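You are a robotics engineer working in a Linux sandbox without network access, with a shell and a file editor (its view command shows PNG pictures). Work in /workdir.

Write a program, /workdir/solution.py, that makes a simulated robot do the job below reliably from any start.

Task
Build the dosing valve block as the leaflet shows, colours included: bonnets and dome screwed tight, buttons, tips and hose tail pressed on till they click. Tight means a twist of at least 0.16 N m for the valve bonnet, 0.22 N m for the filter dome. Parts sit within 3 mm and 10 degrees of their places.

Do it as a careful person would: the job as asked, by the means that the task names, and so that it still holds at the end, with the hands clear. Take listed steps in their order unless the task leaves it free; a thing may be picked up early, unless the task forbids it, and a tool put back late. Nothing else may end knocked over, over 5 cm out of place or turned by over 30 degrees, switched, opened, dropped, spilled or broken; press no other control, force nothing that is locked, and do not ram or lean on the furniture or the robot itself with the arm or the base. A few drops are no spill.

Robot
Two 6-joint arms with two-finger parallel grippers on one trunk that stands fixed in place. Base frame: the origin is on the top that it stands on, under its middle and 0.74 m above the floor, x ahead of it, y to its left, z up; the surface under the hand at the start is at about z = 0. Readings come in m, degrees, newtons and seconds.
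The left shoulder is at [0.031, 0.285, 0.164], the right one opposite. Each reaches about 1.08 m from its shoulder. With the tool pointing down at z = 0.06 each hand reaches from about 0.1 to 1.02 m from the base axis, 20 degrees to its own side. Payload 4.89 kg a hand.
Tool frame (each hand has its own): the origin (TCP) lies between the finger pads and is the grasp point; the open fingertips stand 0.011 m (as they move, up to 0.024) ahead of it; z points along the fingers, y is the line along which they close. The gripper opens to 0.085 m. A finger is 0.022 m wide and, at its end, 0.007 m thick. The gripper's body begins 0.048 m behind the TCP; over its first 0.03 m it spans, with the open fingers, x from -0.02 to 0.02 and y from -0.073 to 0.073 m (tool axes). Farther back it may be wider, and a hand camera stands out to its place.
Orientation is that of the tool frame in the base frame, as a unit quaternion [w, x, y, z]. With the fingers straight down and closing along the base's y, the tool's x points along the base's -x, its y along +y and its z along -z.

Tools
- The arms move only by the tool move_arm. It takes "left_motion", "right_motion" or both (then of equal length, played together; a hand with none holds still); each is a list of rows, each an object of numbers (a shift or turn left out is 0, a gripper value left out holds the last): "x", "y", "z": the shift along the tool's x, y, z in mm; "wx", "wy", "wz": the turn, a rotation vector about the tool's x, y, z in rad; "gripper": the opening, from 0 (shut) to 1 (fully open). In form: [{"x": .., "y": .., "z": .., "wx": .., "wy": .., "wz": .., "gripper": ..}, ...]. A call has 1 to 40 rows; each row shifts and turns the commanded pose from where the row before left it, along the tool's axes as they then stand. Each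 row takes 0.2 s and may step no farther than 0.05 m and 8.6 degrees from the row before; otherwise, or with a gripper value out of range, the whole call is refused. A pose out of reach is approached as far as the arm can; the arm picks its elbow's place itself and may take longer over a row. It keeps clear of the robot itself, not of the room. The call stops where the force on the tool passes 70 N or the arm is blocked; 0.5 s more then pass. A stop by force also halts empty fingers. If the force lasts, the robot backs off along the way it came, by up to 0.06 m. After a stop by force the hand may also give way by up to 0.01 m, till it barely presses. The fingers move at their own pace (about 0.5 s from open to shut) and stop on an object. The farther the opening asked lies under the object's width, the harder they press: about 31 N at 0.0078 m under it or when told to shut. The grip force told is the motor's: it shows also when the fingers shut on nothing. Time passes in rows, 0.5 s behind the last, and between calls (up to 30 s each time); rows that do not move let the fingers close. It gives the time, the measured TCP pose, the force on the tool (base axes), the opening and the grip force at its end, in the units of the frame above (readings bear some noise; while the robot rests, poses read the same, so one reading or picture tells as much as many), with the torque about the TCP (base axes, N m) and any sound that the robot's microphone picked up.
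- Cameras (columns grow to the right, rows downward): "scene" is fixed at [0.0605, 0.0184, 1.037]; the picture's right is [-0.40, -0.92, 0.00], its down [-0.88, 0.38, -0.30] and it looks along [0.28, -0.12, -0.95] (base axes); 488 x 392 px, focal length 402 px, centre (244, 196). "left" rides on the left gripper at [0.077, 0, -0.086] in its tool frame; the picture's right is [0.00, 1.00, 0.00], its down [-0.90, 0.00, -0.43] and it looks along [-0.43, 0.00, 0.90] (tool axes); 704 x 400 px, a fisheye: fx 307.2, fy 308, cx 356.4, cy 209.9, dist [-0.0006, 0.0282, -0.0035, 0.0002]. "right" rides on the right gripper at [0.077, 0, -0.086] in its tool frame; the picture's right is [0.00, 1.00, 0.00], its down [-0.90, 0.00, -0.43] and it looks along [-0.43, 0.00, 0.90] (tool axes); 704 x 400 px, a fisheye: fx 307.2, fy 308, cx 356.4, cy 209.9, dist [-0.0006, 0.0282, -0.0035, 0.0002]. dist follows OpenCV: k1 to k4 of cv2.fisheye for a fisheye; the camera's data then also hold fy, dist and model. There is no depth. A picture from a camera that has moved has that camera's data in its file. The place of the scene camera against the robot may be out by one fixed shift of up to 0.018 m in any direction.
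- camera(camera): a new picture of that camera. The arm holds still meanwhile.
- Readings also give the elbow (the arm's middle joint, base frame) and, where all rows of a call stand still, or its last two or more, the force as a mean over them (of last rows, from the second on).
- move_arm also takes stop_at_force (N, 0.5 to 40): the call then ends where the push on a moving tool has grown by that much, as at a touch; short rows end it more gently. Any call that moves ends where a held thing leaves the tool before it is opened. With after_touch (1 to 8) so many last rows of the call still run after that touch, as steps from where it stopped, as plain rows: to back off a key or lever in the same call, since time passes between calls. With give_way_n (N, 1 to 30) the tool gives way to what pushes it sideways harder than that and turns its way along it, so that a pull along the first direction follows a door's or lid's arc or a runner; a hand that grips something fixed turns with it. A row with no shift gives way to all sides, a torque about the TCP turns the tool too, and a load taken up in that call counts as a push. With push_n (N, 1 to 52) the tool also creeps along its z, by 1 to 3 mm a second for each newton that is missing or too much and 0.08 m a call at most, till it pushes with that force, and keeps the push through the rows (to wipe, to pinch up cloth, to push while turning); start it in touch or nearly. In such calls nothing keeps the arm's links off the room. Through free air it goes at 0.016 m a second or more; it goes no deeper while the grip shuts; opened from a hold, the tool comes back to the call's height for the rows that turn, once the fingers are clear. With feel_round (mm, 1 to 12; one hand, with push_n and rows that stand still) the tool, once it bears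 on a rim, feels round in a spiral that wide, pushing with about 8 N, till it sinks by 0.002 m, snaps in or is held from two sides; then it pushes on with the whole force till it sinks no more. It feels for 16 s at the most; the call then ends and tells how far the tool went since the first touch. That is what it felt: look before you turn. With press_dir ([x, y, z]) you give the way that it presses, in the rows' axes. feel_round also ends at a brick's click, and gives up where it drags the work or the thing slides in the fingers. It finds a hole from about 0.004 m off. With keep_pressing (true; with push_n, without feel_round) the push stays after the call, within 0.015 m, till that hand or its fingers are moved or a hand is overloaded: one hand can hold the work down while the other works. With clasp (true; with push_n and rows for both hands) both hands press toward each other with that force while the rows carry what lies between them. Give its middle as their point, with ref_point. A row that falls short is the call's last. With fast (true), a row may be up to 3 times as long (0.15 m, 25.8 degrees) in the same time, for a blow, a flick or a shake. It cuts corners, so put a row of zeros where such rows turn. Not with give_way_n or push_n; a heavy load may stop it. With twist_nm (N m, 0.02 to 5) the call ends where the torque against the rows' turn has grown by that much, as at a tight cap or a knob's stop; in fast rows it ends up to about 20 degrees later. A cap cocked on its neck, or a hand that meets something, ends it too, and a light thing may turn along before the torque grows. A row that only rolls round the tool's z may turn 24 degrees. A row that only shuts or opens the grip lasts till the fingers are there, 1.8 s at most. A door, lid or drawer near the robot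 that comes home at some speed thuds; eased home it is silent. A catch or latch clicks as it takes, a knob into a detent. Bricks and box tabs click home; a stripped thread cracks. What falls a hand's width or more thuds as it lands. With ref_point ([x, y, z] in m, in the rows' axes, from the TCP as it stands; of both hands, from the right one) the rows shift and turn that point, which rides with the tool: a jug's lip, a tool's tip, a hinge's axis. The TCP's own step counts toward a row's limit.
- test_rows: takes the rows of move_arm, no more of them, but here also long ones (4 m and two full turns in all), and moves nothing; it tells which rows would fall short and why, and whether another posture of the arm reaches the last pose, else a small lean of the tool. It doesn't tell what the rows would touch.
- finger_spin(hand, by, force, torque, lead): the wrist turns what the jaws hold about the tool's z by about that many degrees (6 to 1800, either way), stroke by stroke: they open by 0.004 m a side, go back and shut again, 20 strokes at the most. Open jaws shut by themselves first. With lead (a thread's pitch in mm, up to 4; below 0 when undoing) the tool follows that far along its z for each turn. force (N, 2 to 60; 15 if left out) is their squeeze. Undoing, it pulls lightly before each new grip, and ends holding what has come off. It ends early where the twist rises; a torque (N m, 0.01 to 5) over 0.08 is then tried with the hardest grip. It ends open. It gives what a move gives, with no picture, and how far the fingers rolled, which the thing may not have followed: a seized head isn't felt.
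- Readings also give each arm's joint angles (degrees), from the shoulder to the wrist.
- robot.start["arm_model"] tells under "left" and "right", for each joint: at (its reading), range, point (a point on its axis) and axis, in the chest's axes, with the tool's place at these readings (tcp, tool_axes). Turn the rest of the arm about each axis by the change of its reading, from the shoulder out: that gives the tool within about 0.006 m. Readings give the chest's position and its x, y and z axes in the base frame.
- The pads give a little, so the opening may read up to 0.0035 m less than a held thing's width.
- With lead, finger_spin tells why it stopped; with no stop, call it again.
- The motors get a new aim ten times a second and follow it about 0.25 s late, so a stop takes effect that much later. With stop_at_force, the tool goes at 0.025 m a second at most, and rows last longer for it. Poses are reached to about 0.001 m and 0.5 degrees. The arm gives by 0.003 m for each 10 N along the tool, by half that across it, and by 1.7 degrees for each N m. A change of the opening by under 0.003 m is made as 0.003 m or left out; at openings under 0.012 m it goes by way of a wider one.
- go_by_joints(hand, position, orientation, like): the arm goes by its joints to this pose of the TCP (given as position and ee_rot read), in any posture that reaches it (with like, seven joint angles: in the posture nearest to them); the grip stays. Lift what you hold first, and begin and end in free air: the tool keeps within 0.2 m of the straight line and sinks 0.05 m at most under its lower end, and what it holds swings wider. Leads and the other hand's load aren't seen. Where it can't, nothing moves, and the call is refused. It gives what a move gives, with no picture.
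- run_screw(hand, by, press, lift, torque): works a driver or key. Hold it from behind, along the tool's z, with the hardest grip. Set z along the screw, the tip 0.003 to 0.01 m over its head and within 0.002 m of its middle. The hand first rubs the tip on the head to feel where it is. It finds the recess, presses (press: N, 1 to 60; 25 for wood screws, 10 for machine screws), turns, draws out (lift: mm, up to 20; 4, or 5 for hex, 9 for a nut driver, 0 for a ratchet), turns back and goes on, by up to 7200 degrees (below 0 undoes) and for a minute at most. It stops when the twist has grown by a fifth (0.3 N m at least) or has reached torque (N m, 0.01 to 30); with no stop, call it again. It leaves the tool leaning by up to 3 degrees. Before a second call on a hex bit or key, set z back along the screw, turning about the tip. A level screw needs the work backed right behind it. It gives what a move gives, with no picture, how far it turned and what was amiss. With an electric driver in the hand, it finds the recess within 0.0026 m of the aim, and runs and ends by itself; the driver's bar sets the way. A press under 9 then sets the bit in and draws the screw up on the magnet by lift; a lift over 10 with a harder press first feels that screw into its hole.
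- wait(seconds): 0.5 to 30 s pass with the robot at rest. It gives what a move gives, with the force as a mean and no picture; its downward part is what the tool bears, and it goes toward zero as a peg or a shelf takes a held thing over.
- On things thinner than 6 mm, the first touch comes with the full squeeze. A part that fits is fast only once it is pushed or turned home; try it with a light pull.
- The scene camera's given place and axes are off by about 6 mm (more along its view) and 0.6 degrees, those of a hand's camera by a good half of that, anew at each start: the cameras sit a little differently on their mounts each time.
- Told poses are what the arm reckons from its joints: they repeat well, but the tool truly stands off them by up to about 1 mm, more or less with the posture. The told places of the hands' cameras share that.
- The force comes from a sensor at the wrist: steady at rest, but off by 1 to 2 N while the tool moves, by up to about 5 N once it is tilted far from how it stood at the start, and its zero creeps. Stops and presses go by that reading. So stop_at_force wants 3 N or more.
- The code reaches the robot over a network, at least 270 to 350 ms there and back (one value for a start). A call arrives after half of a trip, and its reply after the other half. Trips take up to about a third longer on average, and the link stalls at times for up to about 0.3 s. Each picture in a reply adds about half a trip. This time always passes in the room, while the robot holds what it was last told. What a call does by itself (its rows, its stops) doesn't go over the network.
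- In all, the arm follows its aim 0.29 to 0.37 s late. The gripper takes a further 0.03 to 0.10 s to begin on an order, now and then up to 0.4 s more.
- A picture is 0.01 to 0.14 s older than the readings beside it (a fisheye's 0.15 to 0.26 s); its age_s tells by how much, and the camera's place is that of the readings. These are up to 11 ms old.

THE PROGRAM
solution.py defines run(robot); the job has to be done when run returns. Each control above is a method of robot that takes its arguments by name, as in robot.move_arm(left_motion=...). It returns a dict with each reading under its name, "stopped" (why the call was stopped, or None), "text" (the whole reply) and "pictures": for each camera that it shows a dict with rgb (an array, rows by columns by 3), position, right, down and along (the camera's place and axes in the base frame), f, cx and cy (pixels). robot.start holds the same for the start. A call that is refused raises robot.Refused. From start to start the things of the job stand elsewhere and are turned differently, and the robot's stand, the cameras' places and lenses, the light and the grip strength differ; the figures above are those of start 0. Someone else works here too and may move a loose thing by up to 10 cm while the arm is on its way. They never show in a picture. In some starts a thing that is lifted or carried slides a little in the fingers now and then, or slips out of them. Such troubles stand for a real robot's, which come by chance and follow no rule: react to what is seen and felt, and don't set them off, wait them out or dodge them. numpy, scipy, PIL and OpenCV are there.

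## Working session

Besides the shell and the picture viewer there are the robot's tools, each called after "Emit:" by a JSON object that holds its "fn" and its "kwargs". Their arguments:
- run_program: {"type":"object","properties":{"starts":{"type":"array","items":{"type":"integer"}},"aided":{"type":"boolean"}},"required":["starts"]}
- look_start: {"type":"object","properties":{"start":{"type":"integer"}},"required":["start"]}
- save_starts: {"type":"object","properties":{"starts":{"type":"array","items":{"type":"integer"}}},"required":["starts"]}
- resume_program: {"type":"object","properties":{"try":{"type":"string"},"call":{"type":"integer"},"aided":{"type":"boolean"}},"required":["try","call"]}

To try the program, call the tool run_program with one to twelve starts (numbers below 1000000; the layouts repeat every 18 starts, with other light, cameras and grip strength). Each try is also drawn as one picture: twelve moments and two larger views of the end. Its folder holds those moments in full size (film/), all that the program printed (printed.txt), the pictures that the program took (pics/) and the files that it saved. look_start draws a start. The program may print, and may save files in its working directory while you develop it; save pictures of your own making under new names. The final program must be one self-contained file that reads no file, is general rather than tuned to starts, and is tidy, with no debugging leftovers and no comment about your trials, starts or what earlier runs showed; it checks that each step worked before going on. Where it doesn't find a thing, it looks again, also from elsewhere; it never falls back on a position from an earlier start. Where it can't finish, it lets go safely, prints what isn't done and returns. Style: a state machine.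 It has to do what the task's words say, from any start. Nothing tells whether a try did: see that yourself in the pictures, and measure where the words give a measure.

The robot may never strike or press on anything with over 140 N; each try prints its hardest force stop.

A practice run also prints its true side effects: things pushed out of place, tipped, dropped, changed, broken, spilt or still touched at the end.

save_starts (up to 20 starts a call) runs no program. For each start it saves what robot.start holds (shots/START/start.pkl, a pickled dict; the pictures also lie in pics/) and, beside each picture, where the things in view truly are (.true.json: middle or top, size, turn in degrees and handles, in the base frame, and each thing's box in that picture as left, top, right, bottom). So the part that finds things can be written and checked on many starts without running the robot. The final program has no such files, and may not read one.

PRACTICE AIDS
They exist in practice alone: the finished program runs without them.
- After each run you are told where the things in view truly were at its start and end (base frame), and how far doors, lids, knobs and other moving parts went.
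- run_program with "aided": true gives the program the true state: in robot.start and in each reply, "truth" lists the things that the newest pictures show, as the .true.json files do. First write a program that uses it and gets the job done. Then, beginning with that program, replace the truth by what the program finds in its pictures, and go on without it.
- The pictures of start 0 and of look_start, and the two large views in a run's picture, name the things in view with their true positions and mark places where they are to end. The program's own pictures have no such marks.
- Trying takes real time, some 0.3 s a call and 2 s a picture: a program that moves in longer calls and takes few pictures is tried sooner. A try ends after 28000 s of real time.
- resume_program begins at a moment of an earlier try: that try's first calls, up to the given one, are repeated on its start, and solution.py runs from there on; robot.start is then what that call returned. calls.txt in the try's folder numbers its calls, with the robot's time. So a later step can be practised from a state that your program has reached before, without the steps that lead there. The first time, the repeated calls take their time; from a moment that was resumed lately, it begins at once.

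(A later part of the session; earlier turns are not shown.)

```bash
cd /workdir && wc -l src/*.py && cat src/a_geometry.py src/b_robot.py src/c_camera.py
```

```text
   132 src/a_geometry.py
   231 src/b_robot.py
   146 src/c_camera.py
   140 src/d_shapes.py
    51 src/e_parts.py
   266 src/f_block.py
   233 src/g_finding.py
    73 src/h_steps.py
   301 src/i_planning.py
   495 src/j_job.py
  2068 total
"""Builds the dosing valve block of the leaflet with a two-armed robot.

Lengths are in millimetres and angles in degrees unless a name says otherwise.
The hand cameras are calibrated on the block and on the fingers, every part is
found by matching its turned outline to the pictures, and a state machine
(class Job) picks, checks, fits and fastens the parts in the leaflet's order.
"""
import heapq
import re
from collections import Counter
from dataclasses import dataclass, replace
from functools import lru_cache
from itertools import islice, product

import cv2
import numpy as np
from scipy import ndimage

UP = np.array([0.0, 0.0, 1.0])


# ---------------------------------------------------------------- geometry

def unit(v):
    v = np.asarray(v, float)
    return v / (np.linalg.norm(v, axis=-1, keepdims=True) + 1e-12)


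def rotation(vector_deg):
    return cv2.Rodrigues(np.radians(np.asarray(vector_deg, float)))[0]


def rotation_vector(matrix):
    return np.degrees(cv2.Rodrigues(matrix)[0].ravel())


def about_z(angle):
    c, s = np.cos(np.radians(angle)), np.sin(np.radians(angle))
    return np.array([[c, -s, 0], [s, c, 0], [0, 0, 1]])


def about_y(angle):
    c, s = np.cos(np.radians(angle)), np.sin(np.radians(angle))
    return np.array([[c, 0, s], [0, 1, 0], [-s, 0, c]])


def level(heading):
    """The horizontal unit vector with this heading."""
    return about_z(heading)[:, 0]


def heading_of(v):
    return float(np.degrees(np.arctan2(v[1], v[0])))


def wrap(angle):
    return (angle + 180) % 360 - 180


def angle_between(a, b):
    return float(np.degrees(np.arccos(np.clip(unit(a) @ unit(b), -1, 1))))


def from_quaternion(q):
    w, x, y, z = unit(q)
    skew = np.array([[0, -z, y], [z, 0, -x], [-y, x, 0]])
    return np.eye(3) + 2 * w * skew + 2 * skew @ skew


@dataclass(frozen=True)
class Pose:
    """A tool pose whose closing axis is level.

    At heading 0 and tilt 0 the fingers point down and the camera looks ahead;
    a positive tilt raises the camera and leans the hand toward its heading.
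    """
    p: np.ndarray
    heading: float = 0.0
    tilt: float = 0.0

    @property
    def R(self):
        return about_z(self.heading) @ np.diag([-1.0, 1.0, -1.0]) @ about_y(self.tilt)

    def shifted(self, shift):
        return replace(self, p=self.p + shift)

    def at_height(self, z):
        return replace(self, p=np.array([self.p[0], self.p[1], z]))

    def turn_to(self, other):
        return float(np.hypot(other.heading - self.heading, other.tilt - self.tilt))

    def toward(self, other, share):
        return Pose(self.p + share * (other.p - self.p),
                    self.heading + share * (other.heading - self.heading),
                    self.tilt + share * (other.tilt - self.tilt))


@dataclass
class Box:
    centre: np.ndarray
    R: np.ndarray
    half: np.ndarray

    def distance(self, points):
        over = np.abs((points - self.centre) @ self.R) - self.half
        return np.linalg.norm(np.maximum(over, 0), axis=-1) + np.minimum(over.max(axis=-1), 0)


@dataclass
class Post:
    """An upright cylinder that reaches down to the table."""
    top: np.ndarray
    radius: float

    def distance(self, points):
        d = points - self.top
        return corner_distance(np.hypot(d[..., 0], d[..., 1]) - self.radius, d[..., 2])


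def corner_distance(a, b):
    """The distance from a corner, given those from its two faces; negative inside."""
    return np.hypot(np.maximum(a, 0), np.maximum(b, 0)) + np.minimum(np.maximum(a, b), 0)


def ray_hits_box(origin, rays, low, high):
    """Which of the segments origin .. origin + ray cross an axis-parallel box."""
    rays = np.where(np.abs(rays) < 1e-9, 1e-9, rays)
    a, b = (np.asarray(low) - origin) / rays, (np.asarray(high) - origin) / rays
    enter, leave = np.minimum(a, b).max(axis=-1), np.maximum(a, b).min(axis=-1)
    return (enter < np.minimum(leave, 1)) & (leave > 0)


# ---------------------------------------------------------------- the robot

FULL_GAP = 85.0
SHOULDER = np.array([60.0, -420.0, 164.0])      # the right one; the left is its mirror image
UPPER_ARM, FOREARM, SIDESTEP, WRIST, HAND = 425.0, 392.0, 133.5, 100.0, 242.0
ROW_STEP, ROW_TURN = 45.0, 7.8
THREAD_LEAD = 1.5
GIVE = 0.07             # how far the hand slips outward for each newton that it pushes down with


def fingertip(gap):
    """How far the fingertips stand ahead of the TCP at this opening."""
    return float(np.sqrt(57.0 ** 2 - (gap / 2 - 5.8) ** 2) - 32.9)


def arm_balls(side, pose):
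    """Balls (x, y, z, radius) that cover an arm from wrist to shoulder; None if it can't get to this tool pose."""
    mirror = np.array([1.0, -side, 1.0])
    x, _, z = pose.R.T * mirror
    cuff = pose.p * mirror - HAND * z
    offset = cuff - SHOULDER
    span = np.hypot(offset[0], offset[1])
    if span < SIDESTEP + 35:
        return None
    pan = heading_of(offset) - np.degrees(np.arcsin(SIDESTEP / span))
    out, across = level(pan), level(pan + 90)
    link = unit(np.cross(z, across))
    knuckle = cuff - WRIST * link
    ahead, rise = (knuckle - SHOULDER) @ out, knuckle[2] - SHOULDER[2]
    bend = np.arccos(np.clip((ahead ** 2 + rise ** 2 - UPPER_ARM ** 2 - FOREARM ** 2)
                             / (2 * UPPER_ARM * FOREARM), -1, 1))
    lift = np.arctan2(rise, ahead) + np.arctan2(FOREARM * np.sin(bend), UPPER_ARM + FOREARM * np.cos(bend))
    flex = 90 + np.degrees(bend - lift + np.arctan2(link[2], link @ out))
    roll = pan + side * pose.heading
    roll += wrap(np.degrees(np.arctan2(-x @ np.cross(z, link), -x @ link)) - roll)
    if not (18 < np.degrees(bend) < 158.5 and -55 < flex < 262 and abs(roll) < 168
            and abs(z @ across) < 0.94 and -56 < pan < 75):
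        return None
    elbow = SHOULDER + UPPER_ARM * (np.cos(lift) * out + np.sin(lift) * UP)
    joint = knuckle - 127 * across
    limbs = [(cuff + 15 * link, knuckle - 15 * link, 50, 4), (knuckle, joint - 15 * across, 50, 4),
             (joint, elbow, 50, 8), (elbow + 138 * across, SHOULDER + 138 * across, 62, 10),
             (SHOULDER + 92 * across, SHOULDER, 62, 3)]
    return np.vstack([np.column_stack([np.linspace(a, b, n) * mirror, np.full(n, r)])
                      for a, b, r, n in limbs])


def lattice(xs, ys, zs, radius):
    grid = np.stack(np.meshgrid(xs, ys, zs, [radius]), axis=-1)
    return grid.reshape(-1, 4).astype(float)


HAND_BODY = np.vstack([
    lattice([-12, 0, 12], [-18, 0, 18], [-57], 9),
    lattice([-10, 10], [-56, -36, -12, 12, 36, 56], [-68, -86], 13),
    lattice([0], [0], [-112, -135], 42),
    lattice([0], [0], [-160, -185, -210, -242], 45),
    lattice([-46], [-18, 0, 18], [-102, -120], 14),
    lattice([52, 70], [0], [-102], 14),
    lattice([77, 90], [-7, 7], [-92, -106], 12)])


@lru_cache(maxsize=200)
def finger_balls(gap):
    """Balls that cover both fingers, in the tool frame."""
    g, t = gap / 2, fingertip(gap)
    one = np.vstack([
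        lattice([-11, 11], [g, g + 7], [t], 0),
        lattice([-9, -4.5, 0, 4.5, 9], [g + 2, g + 5.5], [t - 2], 2),
        lattice([-8, -3, 3, 8], [g + 3, g + 11], t - np.array([7, 12, 18, 24, 30]), 3.2),
        lattice([-8, 0, 8], [g + 8, g + 21], [t - 38, t - 47], 7),
        lattice([-8, 8], [0.6 * g + 36], [t - 62], 10)])
    return np.vstack([one, one * [1, -1, 1, 1]])


def carried(balls, pose):
    """Tool-frame balls in the base frame."""
    return np.column_stack([balls[:, :3] @ pose.R.T + pose.p, balls[:, 3]])


def gap_between(balls, others):
    return float((np.linalg.norm(balls[:, None, :3] - others[:, :3], axis=-1) - balls[:, 3:] - others[:, 3]).min())


def eased(start, end, step=ROW_STEP):
    """Poses from start to end, close enough for one row each and slowing toward the end."""
    rows = max(np.linalg.norm(end.p - start.p) / step, start.turn_to(end) / ROW_TURN)
    if rows < 1e-4:
        return []
    n = int(np.ceil(rows))
    return [start.toward(end, k / n) for k in [*range(1, n), n - 0.4, n - 0.1, n]]


def opening(gap):
    return {"gripper": float(np.clip(gap / FULL_GAP, 0, 1))}


class Arm:
    """Moves one arm, and keeps track of the pose that its motors aim at."""

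    def __init__(self, robot, name):
        self.robot, self.name = robot, name
        self.side = 1 if name == "left" else -1
        self.rest = Pose(np.array([480.0, 500 * self.side, 360]), 25 * self.side)
        self.clicks = 0
        self.barred = []        # poses that the robot says it can't reach
        self.read(robot.start)
        self.camera = Camera(robot.start["pictures"][name], self.told_p, self.R)
        self.adopt()

    def read(self, reply):
        def value(key):
            return np.array(reply[f"{self.name}_{key}"], float)
        self.told_p, self.R = 1000 * value("position"), from_quaternion(value("ee_rot"))
        self.gap, self.pan = 1000 * float(value("finger_gap")), float(value("joint angles")[0])
        self.stopped, self.text = reply.get("stopped") or "", reply.get("text", "")
        self.clicks += any(sound in self.text.partition("heard")[2] for sound in ("snap", "click"))

    @property
    def p(self):
        return self.told_p + self.camera.offset

    @property
    def parked(self):
        return bool(np.linalg.norm(self.pose.p - self.rest.p) < 20)

    def adopt(self):
        """Takes the measured pose as the aim, after the robot has steered by itself."""
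        self.aim_p, self.aim_R = self.p, self.R
        heading = wrap(heading_of(self.R[:, 1]) - 90 + self.side * self.pan) - self.side * self.pan
        lean = -self.R[:, 2]
        self.pose = Pose(self.p, heading, float(np.degrees(np.arctan2(lean @ level(heading), lean[2]))))

    def row(self, shift):
        return dict(zip("xyz", map(float, self.R.T @ shift)))

    def rows_to(self, poses):
        rows, p, R = [], self.aim_p, self.aim_R
        for pose in poses:
            values = [*R.T @ (pose.p - p), *np.radians(rotation_vector(R.T @ pose.R))]
            rows.append(dict(zip(("x", "y", "z", "wx", "wy", "wz"), map(float, values))))
            p, R = pose.p, pose.R
        return rows

    def reaches(self, *stops):
        """Asks the robot whether it can go through the given poses, and bars those that it can't."""
        poses = [a.toward(b, share) for a, b in zip((self.pose, *stops), stops)
                 for share in np.linspace(0, 1, 2 + int(a.turn_to(b) / 45))[1:]][:40]
        try:
            text = self.robot.test_rows(**{f"{self.name}_motion": self.rows_to(poses)})["text"]
        except self.robot.Refused:
            return True
        short = re.findall(r"\d+", text.partition("fall short:")[2].partition("(")[0])
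        self.barred += [poses[int(row) - 1] for row in short]
        return not short

    def bars(self, pose):
        return any(np.linalg.norm(bar.p - pose.p) + 2 * bar.turn_to(pose) < 18 for bar in self.barred)

    def play(self, rows, **options):
        self.read(self.robot.move_arm(**{f"{self.name}_motion": rows}, **options))

    def move(self, *stops, gap=None, step=ROW_STEP, **options):
        """Goes through the given poses; tells whether it got to the last one."""
        poses = [pose for a, b in zip((self.pose, *stops), stops) for pose in eased(a, b, step)]
        poses = poses or [self.pose]
        if angle_between(self.aim_R[:, 1], self.pose.R[:, 1]) > 0.7:
            poses.insert(0, self.pose)
        for first in range(0, len(poses), 40):
            rows = self.rows_to(poses[first:first + 40])
            if gap is not None:
                rows[0].update(opening(gap))
            self.pose = poses[first:first + 40][-1]
            self.aim_p, self.aim_R = self.pose.p, self.pose.R
            self.play(rows, **options)
            miss, twist = self.p - self.aim_p, rotation_vector(self.aim_R.T @ self.R)
            if self.stopped or np.linalg.norm(miss) > 8 or np.linalg.norm(twist) > 4:
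                self.adopt()
                return False
        self.aim_p = self.aim_p + miss * (0.9 if np.linalg.norm(miss) > 1.2 else 0.5)
        self.aim_R = self.aim_R @ rotation(twist * (0.9 if np.linalg.norm(twist) > 0.7 else 0.4))
        return True

    def feel(self, *stops, force=4.5, step=4.5):
        """Goes through the given poses until the push has grown by this force; tells whether it never did."""
        return self.move(*stops, step=step, stop_at_force=force)

    def hit(self, pose):
        """Comes down on a pose again and again, until it stands closer to it than the arm usually gets."""
        for _ in range(8):
            if np.linalg.norm((self.p - pose.p)[:2]) < 0.35:
                break
            self.move(pose.shifted(2.5 * UP), pose)

    def rise(self, by):
        return self.move(self.pose.shifted(by * UP), step=15)

    def bear_down(self, force, rows, **options):
        if abs(self.pose.tilt) > 5:
            options["press_dir"] = [float(c) for c in self.R.T @ -UP]
        self.play(rows, push_n=force, **options)
        self.adopt()

    def push(self, force, wiggle=0.0):
        """Pushes straight down in spite of the arm's give, and circles meanwhile if a radius is given."""
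        give = GIVE * force * level(-self.side * self.pan)
        radii = [0, 0, 0, 0.5, *[1] * 12, 0.5, 0, 0] if wiggle else [0] * 8
        path = [wiggle * radius * level(45 * k) - give * min(1, (k + 1) / 3) for k, radius in enumerate(radii)]
        self.bear_down(force, [self.row(shift) for shift in np.diff([0 * UP, *path], axis=0)])

    def drag(self, shift):
        """Moves slowly sideways while pressing lightly."""
        rows = min(int(np.linalg.norm(shift) / 0.4) + 1, 34)
        self.bear_down(4, [{}] * 2 + [self.row(shift / rows)] * rows + [{}] * 3)

    def feel_round(self):
        self.bear_down(9, [{}] * 8, feel_round=3)

    def spin(self, by, torque):
        lead = THREAD_LEAD if by > 0 else -THREAD_LEAD
        self.read(self.robot.finger_spin(hand=self.name, by=by, force=25, torque=torque, lead=lead))
        self.adopt()

    def grip(self, gap):
        self.play([opening(gap), {}])

    def look(self):
        picture = self.robot.camera(camera=self.name)["pictures"][self.name]
        return View(self.camera, picture, self.told_p, self.gap)


# ---------------------------------------------------------------- pictures

OPPONENTS = np.float32([[1, -0.5, -0.5], [0, 0.866, -0.866], [1 / 3, 1 / 3, 1 / 3]])
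# A paint's hue, the tolerance of that hue and the least colour strength.
HUES = {"red": (5, 11, 0.6), "orange": (31, 7, 0.65), "yellow": (53, 8, 0.6), "brass": (50, 9, 0.55),
        "green": (130, 16, 0.33), "teal": (178, 13, 0.33), "blue": (213, 13, 0.45),
        "purple": (279, 20, 0.33), "wood": (36, 16, 0.33)}
# A colourless paint's range of lightness, as a logarithm against the block's grey.
GREYS = {"white": (0.1, 9), "grey": (-0.6, 0.3), "steel": (-1.2, 9), "black": (-9, -0.5), "dark": (-9, -0.4)}


def camera_axes(picture):
    u, _, vt = np.linalg.svd(np.column_stack([picture[key] for key in ("right", "down", "along")]))
    return u @ vt


def ramp(value, zero, one):
    return np.clip((value - zero) / (one - zero), 0, 1)


class Camera:
    """A hand camera: its place on the tool as told and as calibrated, and its colour cast."""

    def __init__(self, picture, tool_p, tool_R):
        self.told_R = tool_R.T @ camera_axes(picture)
        self.told_p = tool_R.T @ (1000 * np.array(picture["position"]) - tool_p)
        self.error = np.zeros(6)        # a shift and a turn in the tool frame
        self.offset = np.zeros(3)       # how far the arm truly stands off its told poses
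        self.white = np.full(3, 4.8)    # the logarithm of what the block's grey reads


class View:
    """One picture of a hand camera, with the pose of the tool that it was taken from."""

    def __init__(self, camera, picture, tool_p, gap):
        self.camera, self.told_p, self.gap = camera, tool_p, gap
        self.tool_R = camera_axes(picture) @ camera.told_R.T
        self.focal = np.array([picture["f"], picture["fy"]])
        self.centre = np.array([picture["cx"], picture["cy"]])
        self.lens = picture["dist"]
        self.rgb = np.asarray(picture["rgb"], np.uint8)
        self.size = np.array(self.rgb.shape[1::-1])
        self.update()

    def update(self):
        """Takes over the camera's newest calibration."""
        camera, self.maps = self.camera, {}
        self.tool_p = self.told_p + camera.offset
        self.eye = self.tool_p + self.tool_R @ (camera.told_p + camera.error[:3])
        self.R = self.tool_R @ rotation(camera.error[3:]) @ camera.told_R

    def project(self, points):
        local = (points - self.eye) @ self.R
        out = np.hypot(local[..., 0], local[..., 1]) + 1e-9
        angle = np.arctan2(out, local[..., 2])
        square, k = angle * angle, self.lens
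        bent = angle * (1 + square * (k[0] + square * (k[1] + square * (k[2] + square * k[3]))))
        return local[..., :2] * (bent / out)[..., None] * self.focal + self.centre

    def sees(self, points):
        """Which points are inside the picture and not behind the gripper."""
        pixels = self.project(points)
        seen = ((pixels > 5) & (pixels < self.size - 6)).all(axis=-1)
        seen &= np.linalg.norm(pixels - self.size / 2, axis=-1) < self.size[0] / 2 - 12
        eye, rays = (self.eye - self.tool_p) @ self.tool_R, (points - self.eye) @ self.tool_R
        g, t = self.gap / 2, fingertip(self.gap)
        for low, high in (([-11, g - 0.3, -60], [11, g + 14, t]),
                          ([-14, g + 2, -90], [14, g + 28, t - 40]),
                          ([-19, 0, -120], [19, 0.5 * g + 52, -46])):
            for flip in ([1, 1, 1], [1, -1, 1]):
                seen &= ~ray_hits_box(eye * flip, rays * flip, low, high)
        return seen

    def map(self, name):
        """The picture's tones, its edges ("grain") or its likeness to a paint, kept as integers."""
        if name not in self.maps:
            if name == "tone":
                values = cv2.GaussianBlur(np.sqrt(self.rgb + np.float32(8)), (0, 0), 0.7)
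            else:
                values = self.grain() if name == "grain" else self.likeness(name)
            self.maps[name] = (1000 * values).astype(np.int16)
        return self.maps[name]

    def read(self, name, pixels):
        flat = np.asarray(pixels, np.float32).reshape(len(pixels), -1, 2)
        values = cv2.remap(self.map(name), flat, None, cv2.INTER_LINEAR)
        return values.reshape(pixels.shape[:-1] + values.shape[2:]) / np.float32(1000)

    def grain(self):
        """The direction of the edges as a vector of the doubled angle, and how clear they are."""
        gx = cv2.Sobel(self.map("tone"), cv2.CV_32F, 1, 0, scale=1 / 8000)
        gy = cv2.Sobel(self.map("tone"), cv2.CV_32F, 0, 1, scale=1 / 8000)
        xx, yy, xy = (gx * gx).sum(axis=2), (gy * gy).sum(axis=2), (gx * gy).sum(axis=2)
        return np.dstack([xx - yy, 2 * xy, xx + yy]) / (xx + yy + 0.17 ** 2)[..., None]

    def likeness(self, paint):
        logs = np.log(cv2.GaussianBlur(self.rgb, (3, 3), 0.6) + np.float32(8)) - np.float32(self.camera.white)
        warm, green, light = cv2.split(cv2.transform(logs, OPPONENTS))
        strength, hue = cv2.cartToPolar(warm, green, angleInDegrees=True)
        if paint in HUES:
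            middle, width, least = HUES[paint]
            return ramp(np.abs(wrap(hue - middle)), 1.6 * width, width) * ramp(strength, 0.7 * least, least)
        darkest, lightest = GREYS[paint]
        like = ramp(light, darkest - 0.3, darkest) * ramp(light, lightest + 0.3, lightest)
        if paint == "steel":
            glitter = np.abs(light - cv2.GaussianBlur(light, (0, 0), 2.5))
            like *= ramp(cv2.GaussianBlur(glitter, (0, 0), 2), 0.04, 0.12)
        return like if paint == "dark" else like * ramp(strength, 0.32, 0.2)

    def support(self, points, tangents, shifts):
        """How well the picture's edges follow an outline (-1 to 1), for each shifted copy of it."""
        dx, dy = unit(self.project(points + 0.1 * tangents) - self.project(points)).T
        grain = self.read("grain", self.project(points + shifts[:, None]))
        return (grain[..., 0] * (dy * dy - dx * dx) - grain[..., 1] * 2 * dx * dy).mean(axis=1)

    def find_edges(self, points, tangents, reach):
        """Looks across each piece of outline for an edge, up to reach pixels away.

        Gives how far off it lies, whether there is one, and how that distance
        changes as the point moves.
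        """
        pixels = self.project(points)
        slopes = np.stack([self.project(points + 0.1 * e) - pixels for e in np.eye(3)], axis=1) / 0.1
        normals = unit(np.einsum("nk,nkc->nc", tangents, slopes))[:, ::-1] * [1, -1]
        steps = np.arange(-reach - 1, reach + 1.01, 0.5)
        tones = self.read("tone", pixels[:, None] + steps[:, None] * normals[:, None])
        contrast = np.linalg.norm(tones[:, 2:] - tones[:, :-2], axis=-1)
        before, here, after, steps = contrast[:, :-2], contrast[:, 1:-1], contrast[:, 2:], steps[2:-2]
        peaks = (here >= before) & (here > after) & (here > 0.12)
        best = np.argmax(peaks * np.sqrt(here) * np.exp(-0.8 * (steps / reach) ** 2), axis=1)
        before, here, after, found = (a[np.arange(len(best)), best] for a in (before, here, after, peaks))
        offsets = steps[best] + 0.25 * np.clip((before - after) / (before - 2 * here + after - 1e-9), -1, 1)
        return offsets, found, np.einsum("nkc,nc->nk", slopes, normals)


def robust_step(slopes, offsets, scale, spread, strayed):
    """The change of parameters that best explains the offsets, given their prior spread."""
    step = np.zeros(len(spread))
    stiffness = np.diag(1 / np.asarray(spread, float) ** 2)
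    for _ in range(5):
        weights = 1 / (1 + ((offsets - slopes @ step) / scale) ** 2)
        step = np.linalg.solve(slopes.T @ (slopes * weights[:, None]) + stiffness,
                               slopes.T @ (weights * offsets) - stiffness @ strayed)
    return step
```

```bash
cd /workdir && cat src/d_shapes.py src/e_parts.py
```

```text
# ---------------------------------------------------------------- turned shapes

class Shape:
    """A turned part. Its profile runs from the foot's middle round to the top's middle.

    Each row holds a radius, a height and the paint of the stretch that begins there:
    "" where its colour tells nothing, None where its edges tell nothing either.
    par is the share of its outline that a picture usually bears out.
    """

    def __init__(self, name, paint, profile, par=0.7):
        self.name, self.par = name, par
        self.corners = np.array([row[:2] for row in profile], float)
        self.paints = [row[2] for row in profile[:-1]]
        self.radius, self.height = self.corners.max(axis=0)
        self.paint = paint
        self.sections = np.array([(max(a[0], b[0]), a[1], b[1])
                                  for a, b in zip(self.corners, self.corners[1:]) if b[1] > a[1]]).reshape(-1, 3)
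        self.bore, self.reach = self.corners[:, 0].min(), np.hypot(self.radius, self.height / 2)
        self.solid = np.zeros((1000, 400), np.uint8)
        cv2.fillPoly(self.solid, [np.round(10 * self.corners + [0, 100]).astype(np.int32)], 1)
        self.solid = cv2.erode(self.solid, np.ones((5, 5), np.uint8))
        self.looks = {}

    def shows(self, points, eye):
        """Which points of the surface the part doesn't hide itself."""
        walk = points[:, None] + unit(eye - points)[:, None] * np.arange(0.8, 75, 0.8)[:, None]
        out = np.minimum(10 * np.hypot(walk[..., 0], walk[..., 1]), 399).astype(int)
        return ~self.solid[np.clip(10 * walk[..., 2] + 100, 0, 999).astype(int), out].any(axis=1)

    def look(self, eye_out, eye_up):
        """The outline (points, tangents) and the faces (points, paints) seen from the +x side."""
        slant = round(np.degrees(np.arctan2(eye_out, eye_up - self.height / 2)) / 4)
        far = round(6 * np.log(np.hypot(eye_out, eye_up - self.height / 2)))
        if (slant, far) not in self.looks:
            eye = np.exp(far / 6) * about_y(4 * slant + 0.1)[:, 2] + self.height / 2 * UP
            self.looks[slant, far] = (*self.outline(eye), *self.faces(eye))
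        return self.looks[slant, far]

    def outline(self, eye):
        stretches = np.diff(self.corners, axis=0)
        normals = unit(stretches[:, ::-1] * [1, -1])
        spacing = max(1.6, self.radius / 7)
        points, tangents = [], []
        for k, (r, z) in enumerate(self.corners[1:-1], start=1):
            if None in self.paints[k - 1:k + 1]:
                continue
            turn = np.linspace(0, 2 * np.pi, max(int(2 * np.pi * r / spacing), 8), endpoint=False)
            below, above = (n[0] * (eye[0] * np.cos(turn) - r) + n[1] * (eye[2] - z) > 0
                            for n in normals[k - 1:k + 1])
            crease = normals[k - 1] @ normals[k] < 0.5 or self.paints[k - 1] != self.paints[k]
            turn = turn[(below != above) | (below & crease)]
            points.append(round_axis(r, turn, z))
            tangents.append(round_axis(1, turn + np.pi / 2, 0))
        for corner, stretch, normal, paint in zip(self.corners, stretches, normals, self.paints):
            count = int(np.linalg.norm(stretch) / spacing)
            if normal[0] < 0.05 or not count or paint is None:
                continue
            r, z = (corner + ((np.arange(count) + 0.5) / count)[:, None] * stretch).T
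            cosine = (r - normal[1] / normal[0] * (eye[2] - z)) / eye[0]
            r, z, cosine = (a[abs(cosine) < 1] for a in (r, z, cosine))
            for turn in (np.arccos(cosine), -np.arccos(cosine)):
                points.append(round_axis(r, turn, z))
                tangents.append(unit(round_axis(stretch[0], turn, stretch[1])))
        points, tangents = np.vstack(points), np.vstack(tangents)
        shown = self.shows(points, eye)
        return points[shown], tangents[shown]

    def faces(self, eye):
        stretches = np.diff(self.corners, axis=0)
        areas = np.cumsum(np.linalg.norm(stretches, axis=1) * (self.corners[:-1, 0] + self.corners[1:, 0]))
        along = np.interp((np.arange(200) + 0.5) / 200, np.append(0, areas) / areas[-1], np.arange(len(self.corners)))
        k, turn = along.astype(int), 2.39996 * np.arange(200)
        r, z = (self.corners[k] + (along - k)[:, None] * stretches[k]).T
        points = round_axis(r, turn, z)
        facing = (unit(round_axis(stretches[k, 1], turn, -stretches[k, 0])) * unit(eye - points)).sum(axis=1)
        paints = np.array([paint or "" for paint in self.paints])[k]
        shown = (facing > 0.3) & self.shows(points, eye) & (paints != "")
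        return points[shown], paints[shown]


def round_axis(radius, turn, height):
    return np.stack(np.broadcast_arrays(radius * np.cos(turn), radius * np.sin(turn), height + 0.0), axis=-1)


@dataclass(eq=False)
class Thing:
    """A shape at a place: the middle of its length, and the way from its foot to its top."""
    shape: Shape
    centre: np.ndarray
    axis: np.ndarray
    score: float = 0.0

    def at(self, height):
        """The point on the axis at this height over the foot."""
        return self.centre + (height - self.shape.height / 2) * self.axis

    def seen_from(self, eye):
        foot = self.at(0)
        up = (eye - foot) @ self.axis
        out = eye - foot - up * self.axis + 1e-6
        axes = np.array([unit(out), np.cross(self.axis, unit(out)), self.axis])
        edges, tangents, faces, paints = self.shape.look(np.linalg.norm(out), up)
        return foot + edges @ axes, tangents @ axes, foot + faces @ axes, paints

    @property
    def lean(self):
        return angle_between(self.axis, UP)

    def distance(self, points):
        d = points - self.at(0)
        along = (d @ self.axis)[..., None]
        out = np.sqrt(np.maximum((d * d).sum(axis=-1, keepdims=True) - along ** 2, 0))
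        radius, low, high = self.shape.sections.T
        outside = np.maximum(out - radius, self.shape.bore - out if self.shape.bore else -np.inf)
        return corner_distance(outside, np.maximum(low - along, along - high)).min(axis=-1)

    def balls(self):
        heights = np.linspace(0.15, 0.85, 4) * self.shape.height
        return np.array([[*self.at(height), np.hypot(self.shape.radius, heights[0])] for height in heights])

    def held_at(self, pose):
        """This thing in the frame of a tool."""
        return replace(self, centre=(self.centre - pose.p) @ pose.R, axis=self.axis @ pose.R)

    def carried_by(self, pose):
        """This thing of a tool's frame in the base frame."""
        return replace(self, centre=pose.R @ self.centre + pose.p, axis=pose.R @ self.axis)

    def flipped(self):
        return replace(self, axis=-self.axis)

    def sinks_into(self, other):
        core = self.balls()[:, :3]
        return (other.distance(core) + self.distance(core)).min() < -2 or other.distance(core).min() < 0

    def overlaps(self, other):
        return self.sinks_into(other) or other.sinks_into(self) or np.linalg.norm(self.centre - other.centre) < 8


def stem(paint):
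    return Shape("stem", paint, [
        (0, 0, paint), (2.8, 0, paint), (3.9, 1.6, paint), (3.9, 17, paint), (7, 24, paint), (9.8, 24, paint),
        (9.8, 29, paint), (3.9, 29, paint), (3.9, 70.3, paint), (2.8, 72, paint), (0, 72, None)])


def button(paint):
    return Shape("button", paint, [
        (0, 8, None), (4.5, 8, ""), (4.5, 0, paint), (12.9, 0, paint), (12.9, 11, paint), (9.6, 14.6, paint),
        (0, 15, None)])


def nozzle(paint):
    return Shape("nozzle", paint, [
        (0, 0, paint), (5.8, 0, paint), (7, 2, paint), (7, 17, paint), (10.9, 17, paint), (10.9, 35, paint),
        (3.7, 35, "dark"), (3.7, 25, None), (0, 25, None)])


def tip(paint):
    return Shape("tip", paint, [
        (0, 0, paint), (2.4, 0, paint), (3.3, 1.6, paint), (3.3, 10.2, paint), (6.7, 10.2, paint),
        (6.7, 21.8, paint), (3.6, 21.8, paint), (2.7, 30, paint), (0, 30, None)], par=0.5)


GASKET = Shape("gasket", "orange", [
    (16.2, 2.5, "orange"), (16.2, 0, "orange"), (21.3, 0, "orange"), (21.3, 5, "orange"),
    (16.2, 5, "orange"), (16.2, 2.5, None)])
SEAT = Shape("seat", "green", [
    (0, 6.5, None), (4.2, 6.5, ""), (4.2, 0, "green"), (10, 0, "green"), (10.9, 1.5, "green"), (10.9, 14, "green"),
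    (4.2, 14, ""), (4.2, 7.5, None), (0, 7.5, None)])
FILTER = Shape("filter", "teal", [
    (0, 0, "teal"), (8.7, 0, "teal"), (10, 1.5, "teal"), (10, 6, "grey"), (10, 36, "teal"), (10, 41, "teal"),
    (9.3, 42, "teal"), (0, 42, None)])
SPRING = Shape("spring", "steel", [(0, 0, "steel"), (7.1, 0, "steel"), (7.1, 20, "steel"), (0, 20, None)], par=0.4)
DOME = Shape("dome", "black", [
    (0, 0, ""), (21, 0, "black"), (21, 8, ""), (19.3, 11, ""), (19.3, 56, ""), (0, 56, None)], par=0.55)
BONNET = Shape("bonnet", "white", [
    (0, 40, None), (16, 40, ""), (16, 0, "white"), (19.7, 0, "white"), (19.7, 48.5, ""), (18.7, 52, "white"),
    (4.2, 52, "dark"), (4.2, 44, None), (0, 44, None)])
TAIL = Shape("hose tail", "brass", [
    (0, 0, "brass"), (4.5, 0, "brass"), (5.5, 2, "brass"), (5.5, 12, "brass"), (9.6, 12, "brass"),
    (9.6, 24, "brass"), (5.7, 24, "brass"), (5.7, 42, "brass"), (5, 46, "brass"), (0, 46, None)], par=0.5)
AREA = Shape("area", None, [(0, 0, None), (110, 0, None), (110, 2, None), (0, 2, None)])   # of the table, to be looked at
STEMS = {paint: stem(paint) for paint in ("blue", "red")}
BUTTONS = {paint: button(paint) for paint in ("blue", "red")}
NOZZLES = {paint: nozzle(paint) for paint in ("white", "black")}
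TIPS = {paint: tip(paint) for paint in ("yellow", "purple")}
SHAPES = [GASKET, SEAT, FILTER, SPRING, DOME, BONNET, TAIL,
          *STEMS.values(), *BUTTONS.values(), *NOZZLES.values(), *TIPS.values()]
```

```bash
cd /workdir && cat src/f_block.py
```

```text
# ---------------------------------------------------------------- the block and its surroundings

BLOCK_HEIGHT, MAT_HEIGHT = 43.0, 9.0
PITCH = 90.0                    # between the bosses
FRONT = -52.0                   # the row of holes, from the bosses
LEFT, MIDDLE, RIGHT = PITCH, 0.0, -PITCH
LEAFLET_WIDTH, LEAFLET_DEPTH, LEAFLET_HEIGHT = 420.0, 184.0, 262.0


def boss(bore, height, ring=None):
    return Shape("boss", ring, [
        (0, -1, None), (28, -1, None), (28, 0, ring and ""), (26, 0, ring), (20.4, 0, ring and ""),
        (17, 0, None), (17, height, None), (bore + 1, height, ""), (bore, height, ""), (bore, height - 2, None),
        (0, height - 2, None)])


def hole(radius):
    return Shape("hole", None, [(0, -1, None), (radius + 2, -1, None), (radius + 2, 0, ""), (radius, 0, "dark"),
                                (0, 0, None)])


LANDMARKS = [(boss(10.7, 18), 0, LEFT), (boss(11.4, 16, "blue"), 0, MIDDLE), (boss(11.4, 16, "red"), 0, RIGHT),
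             (hole(6), FRONT, LEFT), (hole(7.5), FRONT, MIDDLE), (hole(7.5), FRONT, RIGHT)]


@dataclass(frozen=True)
class Block:
    """The block's frame: its origin lies on the top face under the middle boss, x points away."""
    origin: np.ndarray
    heading: float

    @property
    def R(self):
        return about_z(self.heading)

    def point(self, x, y, z=0.0):
        return np.stack(np.broadcast_arrays(x, y, z), axis=-1) @ self.R.T + self.origin

    def local(self, points):
        return (points - self.origin) @ self.R

    def box(self, low, high):
        low, high = np.array(low, float), np.array(high, float)
        return Box(self.point(*(low + high) / 2), self.R, (high - low) / 2)

    @property
    def marks(self):
        return [Thing(shape, self.point(x, y, shape.height / 2), UP, 1.0) for shape, x, y in LANDMARKS]

    def seen_from(self, eye):
        return [np.concatenate(column) for column in zip(*(mark.seen_from(eye) for mark in self.marks))]


class Landmarks(Thing):
    """The block's bosses and holes as one thing, whose axis is the block's x."""

    @property
    def block(self):
        return Block(self.centre, heading_of(self.axis))

    def seen_from(self, eye):
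        return self.block.seen_from(eye)


class Plan:
    """A grid of points on the table, and what the pictures show there."""

    STEP = 3.0

    def __init__(self, views, height_at, seen=None):
        xs, ys = np.arange(30, 760, self.STEP), np.arange(-600, 600, self.STEP)
        self.points = np.stack([*np.meshgrid(xs, ys, indexing="ij"), np.zeros((len(xs), len(ys)))], axis=-1)
        self.points[..., 2] = height_at(self.points)
        self.sights = []
        for view in views:
            sparse = self.points[::3, ::3]
            weight = view.sees(sparse) * (300 / np.linalg.norm(sparse - view.eye, axis=-1)) ** 4
            if seen:
                weight *= seen(view.eye, sparse)
            weight = cv2.erode(np.float32(weight).repeat(3, 0).repeat(3, 1), np.ones((3, 3)))
            self.sights.append((view, np.float32(view.project(self.points)), weight[:len(xs), :len(ys)]))
        self.total = sum(weight for _, _, weight in self.sights) + np.full((len(xs), len(ys)), 0.02, np.float32)

    def mean(self, value):
        return sum(value(view, pixels) * weight for view, pixels, weight in self.sights) / self.total

    def paint(self, paint):
        return self.mean(lambda view, pixels: view.read(paint, pixels))

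    def clutter(self):
        """How much the edges round each point run in all directions, unlike those of a straight border."""
        def measure(view, pixels):
            a, b, clear = cv2.split(cv2.GaussianBlur(view.read("grain", pixels), (0, 0), 5 / self.STEP))
            return clear - np.hypot(a, b)
        clutter = self.mean(measure)
        return clutter - cv2.medianBlur(np.uint8(255 * clutter.clip(0, 1)), 41) / 255

    def peaks(self, values, least, apart, most):
        values, found = values.copy(), []
        while len(found) < most and values.max() > least:
            i, j = np.unravel_index(values.argmax(), values.shape)
            found.append(self.points[i, j])
            cv2.circle(values, (int(j), int(i)), int(apart / self.STEP), 0, -1)
        return found


class Relief:
    """Things of one height that stand on the marked cells of a plan."""

    def __init__(self, plan, cells, top):
        self.corner, self.top = plan.points[0, 0, :2], top
        self.away = Plan.STEP * (ndimage.distance_transform_edt(~cells) - 0.5) if cells.any() else 999.0 + cells

    def distance(self, points):
        cells = np.moveaxis(points[..., :2] - self.corner, -1, 0) / Plan.STEP
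        away = ndimage.map_coordinates(self.away, cells.reshape(2, -1), order=1, mode="nearest")
        return np.hypot(np.maximum(away.reshape(cells.shape[1:]), 0), np.maximum(points[..., 2] - self.top, 0))


def find_block(views):
    """Finds the blue and the red ring a pitch apart; None if they don't show."""
    plan = Plan(views, lambda points: BLOCK_HEIGHT)
    radius = plan.STEP * np.hypot(*np.mgrid[-12:13, -12:13])
    ring, beside = abs(radius - 23) < 4, (radius < 15) | (abs(radius - 33) < 3)
    kernel = ring / ring.sum() - beside / beside.sum()
    blues, reds = (plan.peaks(cv2.filter2D(plan.paint(paint), -1, kernel), 0.15, 30, 4) for paint in ("blue", "red"))
    for blue in blues:
        for red in reds:
            if abs(np.linalg.norm(blue - red) - PITCH) < 9:
                return Block(blue, heading_of(blue - red) - 90)
    return None


def sight_marks(view, block):
    """Where the block's marks show, by a wide search: points, their offsets in pixels, and the slopes of these."""
    grid = np.mgrid[-18:18.1, -18:18.1].reshape(2, -1).T
    for mark in block.marks:
        points, tangents, _, _ = mark.seen_from(view.eye)
        seen, ray = view.sees(points), mark.centre - view.eye
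        if seen.mean() > 0.6:
            across = unit([np.cross(ray, view.R[:, 0]), np.cross(ray, np.cross(ray, view.R[:, 0]))])
            best = grid[view.support(points[seen], tangents[seen], grid @ across).argmax()]
            scale = view.focal[0] / np.linalg.norm(ray)
            yield np.array([mark.centre] * 2), scale * best, scale * across, 2


def sight_edges(view, block, reach):
    """The same for the edges that lie near the marks' outlines, with the number of points that were tried."""
    points, tangents, _, _ = block.seen_from(view.eye)
    seen = view.sees(points)
    if seen.any():
        offsets, found, slopes = view.find_edges(points[seen], tangents[seen], reach)
        yield points[seen][found], offsets[found], slopes[found], seen.sum()


def calibrate(camera, views, block):
    """Fits the camera's mounting and the block's pose to the pictures; None if they don't agree."""
    camera.error, camera.offset = np.zeros(6), np.zeros(3)
    spread, strayed = np.array([5, 5, 5, 1, 1, 1, 10, 10, 10, 4]), np.zeros(10)
    for reach in (None, None, 5, 4, 3, 2, 2):
        slopes, offsets, count = [], [], 0
        for view in views:
            view.update()
            for points, offset, slope, tried in sight_edges(view, block, reach) if reach else sight_marks(view, block):
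                turns = [np.radians(np.cross(points - pivot, slope)) for pivot in (view.eye, block.origin)]
                slopes.append(np.hstack([-slope @ view.tool_R, -turns[0] @ view.tool_R, slope, turns[1][:, 2:]]))
                offsets.append(offset)
                count += tried
        if count < 16:
            return None
        offsets = np.concatenate(offsets)
        step = robust_step(np.vstack(slopes), offsets, reach / 4 if reach else 3, spread, strayed)
        strayed += step
        camera.error = strayed[:6].copy()
        block = Block(block.origin + step[6:9], block.heading + step[9])
    return block if (np.abs(offsets) < 0.8).sum() > 0.7 * count else None


def balance_white(camera, views, block):
    x, y = np.meshgrid(np.arange(-60.0, 21, 8), [-55.0, -45, -35, 35, 45, 55])
    points = block.point(x.ravel(), y.ravel())
    tones = np.vstack([view.read("tone", view.project(points))[view.sees(points)] for view in views])
    camera.white = 2 * np.log(np.median(tones, axis=0))


def find_leaflet(views, block):
    """The frame in the middle of the leaflet's foot, found by its two slanting sides."""
    slope, shifts = np.array([LEAFLET_DEPTH, 0, LEAFLET_HEIGHT]), np.arange(-90, 90.1, 1.5)
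    sides = np.vstack([np.outer(np.linspace(0.03, 0.55, 20), slope) + [0, y, 0]
                       for y in (-LEAFLET_WIDTH / 2, LEAFLET_WIDTH / 2)])
    best, found = -np.inf, None
    for back in np.arange(86, 117, 5.0):
        for turn in np.arange(-4.5, 4.6, 1.5):
            foot = Block(block.point(back, 0, -BLOCK_HEIGHT), block.heading + turn)
            points, moves = foot.point(*sides.T), np.outer(shifts, foot.R[:, 1])
            total = np.zeros(len(shifts))
            for view in views:
                shown = view.sees(points)
                if shown.any():
                    total += shown.sum() * view.support(points[shown], foot.R @ unit(slope), moves)
            if total.max() > best:
                best, found = total.max(), Block(foot.origin + moves[total.argmax()], foot.heading)
    return found


class Bench:
    """What stays put: the table, the block on its mat and the leaflet."""

    def __init__(self, block, leaflet):
        self.block, self.leaflet = block, leaflet
        self.table = block.origin[2] - BLOCK_HEIGHT
        self.steps = [block.box([-230, -390, -60], [80, 390, MAT_HEIGHT - BLOCK_HEIGHT]),
                      block.box([-82, -148, -60], [42, 148, -30]),
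                      block.box([-70, -125, -60], [30, 125, 0])]
        lean = np.degrees(np.arctan2(LEAFLET_DEPTH, LEAFLET_HEIGHT))
        length = np.hypot(LEAFLET_DEPTH, LEAFLET_HEIGHT)
        panel_R = leaflet.R @ about_y(lean)
        self.panel = Box(leaflet.origin + panel_R @ [30, 0, length / 2], panel_R,
                         np.array([33, LEAFLET_WIDTH / 2 + 2, length / 2 + 4]))
        self.top = Box(np.array([0, 0, self.table - 100]), np.eye(3), np.array([3000, 3000, 100]))
        self.bosses = [Post(block.point(0, y, height), 15.8) for y, height in ((LEFT, 18), (MIDDLE, 16), (RIGHT, 16))]
        self.fixtures = [self.panel, leaflet.box([0, -LEAFLET_WIDTH / 2, 0], [LEAFLET_DEPTH, LEAFLET_WIDTH / 2, 10]),
                         *self.bosses, *(Post(SHOULDER * [1, side, 1] + 70 * UP, 80) for side in (1, -1)),
                         Post(np.array([-20.0, 0, 900]), 70)]
        self.stands = self.bystanders = None

    @property
    def solids(self):
        return [self.top, *self.steps, *self.fixtures, self.stands, self.bystanders]

    def find_props(self, views):
        """Notes the parts' wooden stands, and what is larger and warm in colour, as things to keep off."""
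        plan = Plan(views, lambda points: self.ground(points) + 11, self.in_sight)
        wood, orange = plan.paint("wood") > 0.4, plan.paint("orange") > 0.6
        on_mat = self.ground(plan.points) > self.table
        stands = wood & on_mat & ~ndimage.binary_dilation(orange, iterations=2)
        warm = ndimage.binary_fill_holes(ndimage.binary_dilation((wood | orange) & ~on_mat, iterations=4))
        self.stands = Relief(plan, ndimage.binary_fill_holes(stands), self.table + MAT_HEIGHT + 12.5)
        self.bystanders = Relief(plan, ndimage.binary_opening(warm, np.ones((13, 13))), self.table + 95)

    def open_ground(self, points):
        """Which points lie where a part may be found."""
        x, y, _ = np.moveaxis(self.block.local(points), -1, 0)
        free = (x < 230) & (abs(y) < 500) & (self.bystanders.distance(points) > 5)
        for _, mark_x, mark_y in LANDMARKS:
            free &= np.hypot(x - mark_x, y - mark_y) > 12
        for solid in self.fixtures:
            free &= solid.distance(points) > 5
        return free

    def ground(self, points):
        """The height of what lies under the points."""
        height = np.full(points.shape[:-1], self.table)
        for step in self.steps:
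            inside = (np.abs((points - step.centre) @ step.R) < step.half)[..., :2].all(axis=-1)
            height = np.where(inside, step.centre[2] + step.half[2], height)
        return height

    def in_sight(self, eye, points):
        """Which points neither the block nor the leaflet hides from an eye."""
        hidden = np.False_
        for box in (self.steps[-1], self.panel):
            hidden = hidden | ray_hits_box((eye - box.centre) @ box.R, (points - eye) @ box.R, 1 - box.half, box.half - 1)
        return ~hidden
```

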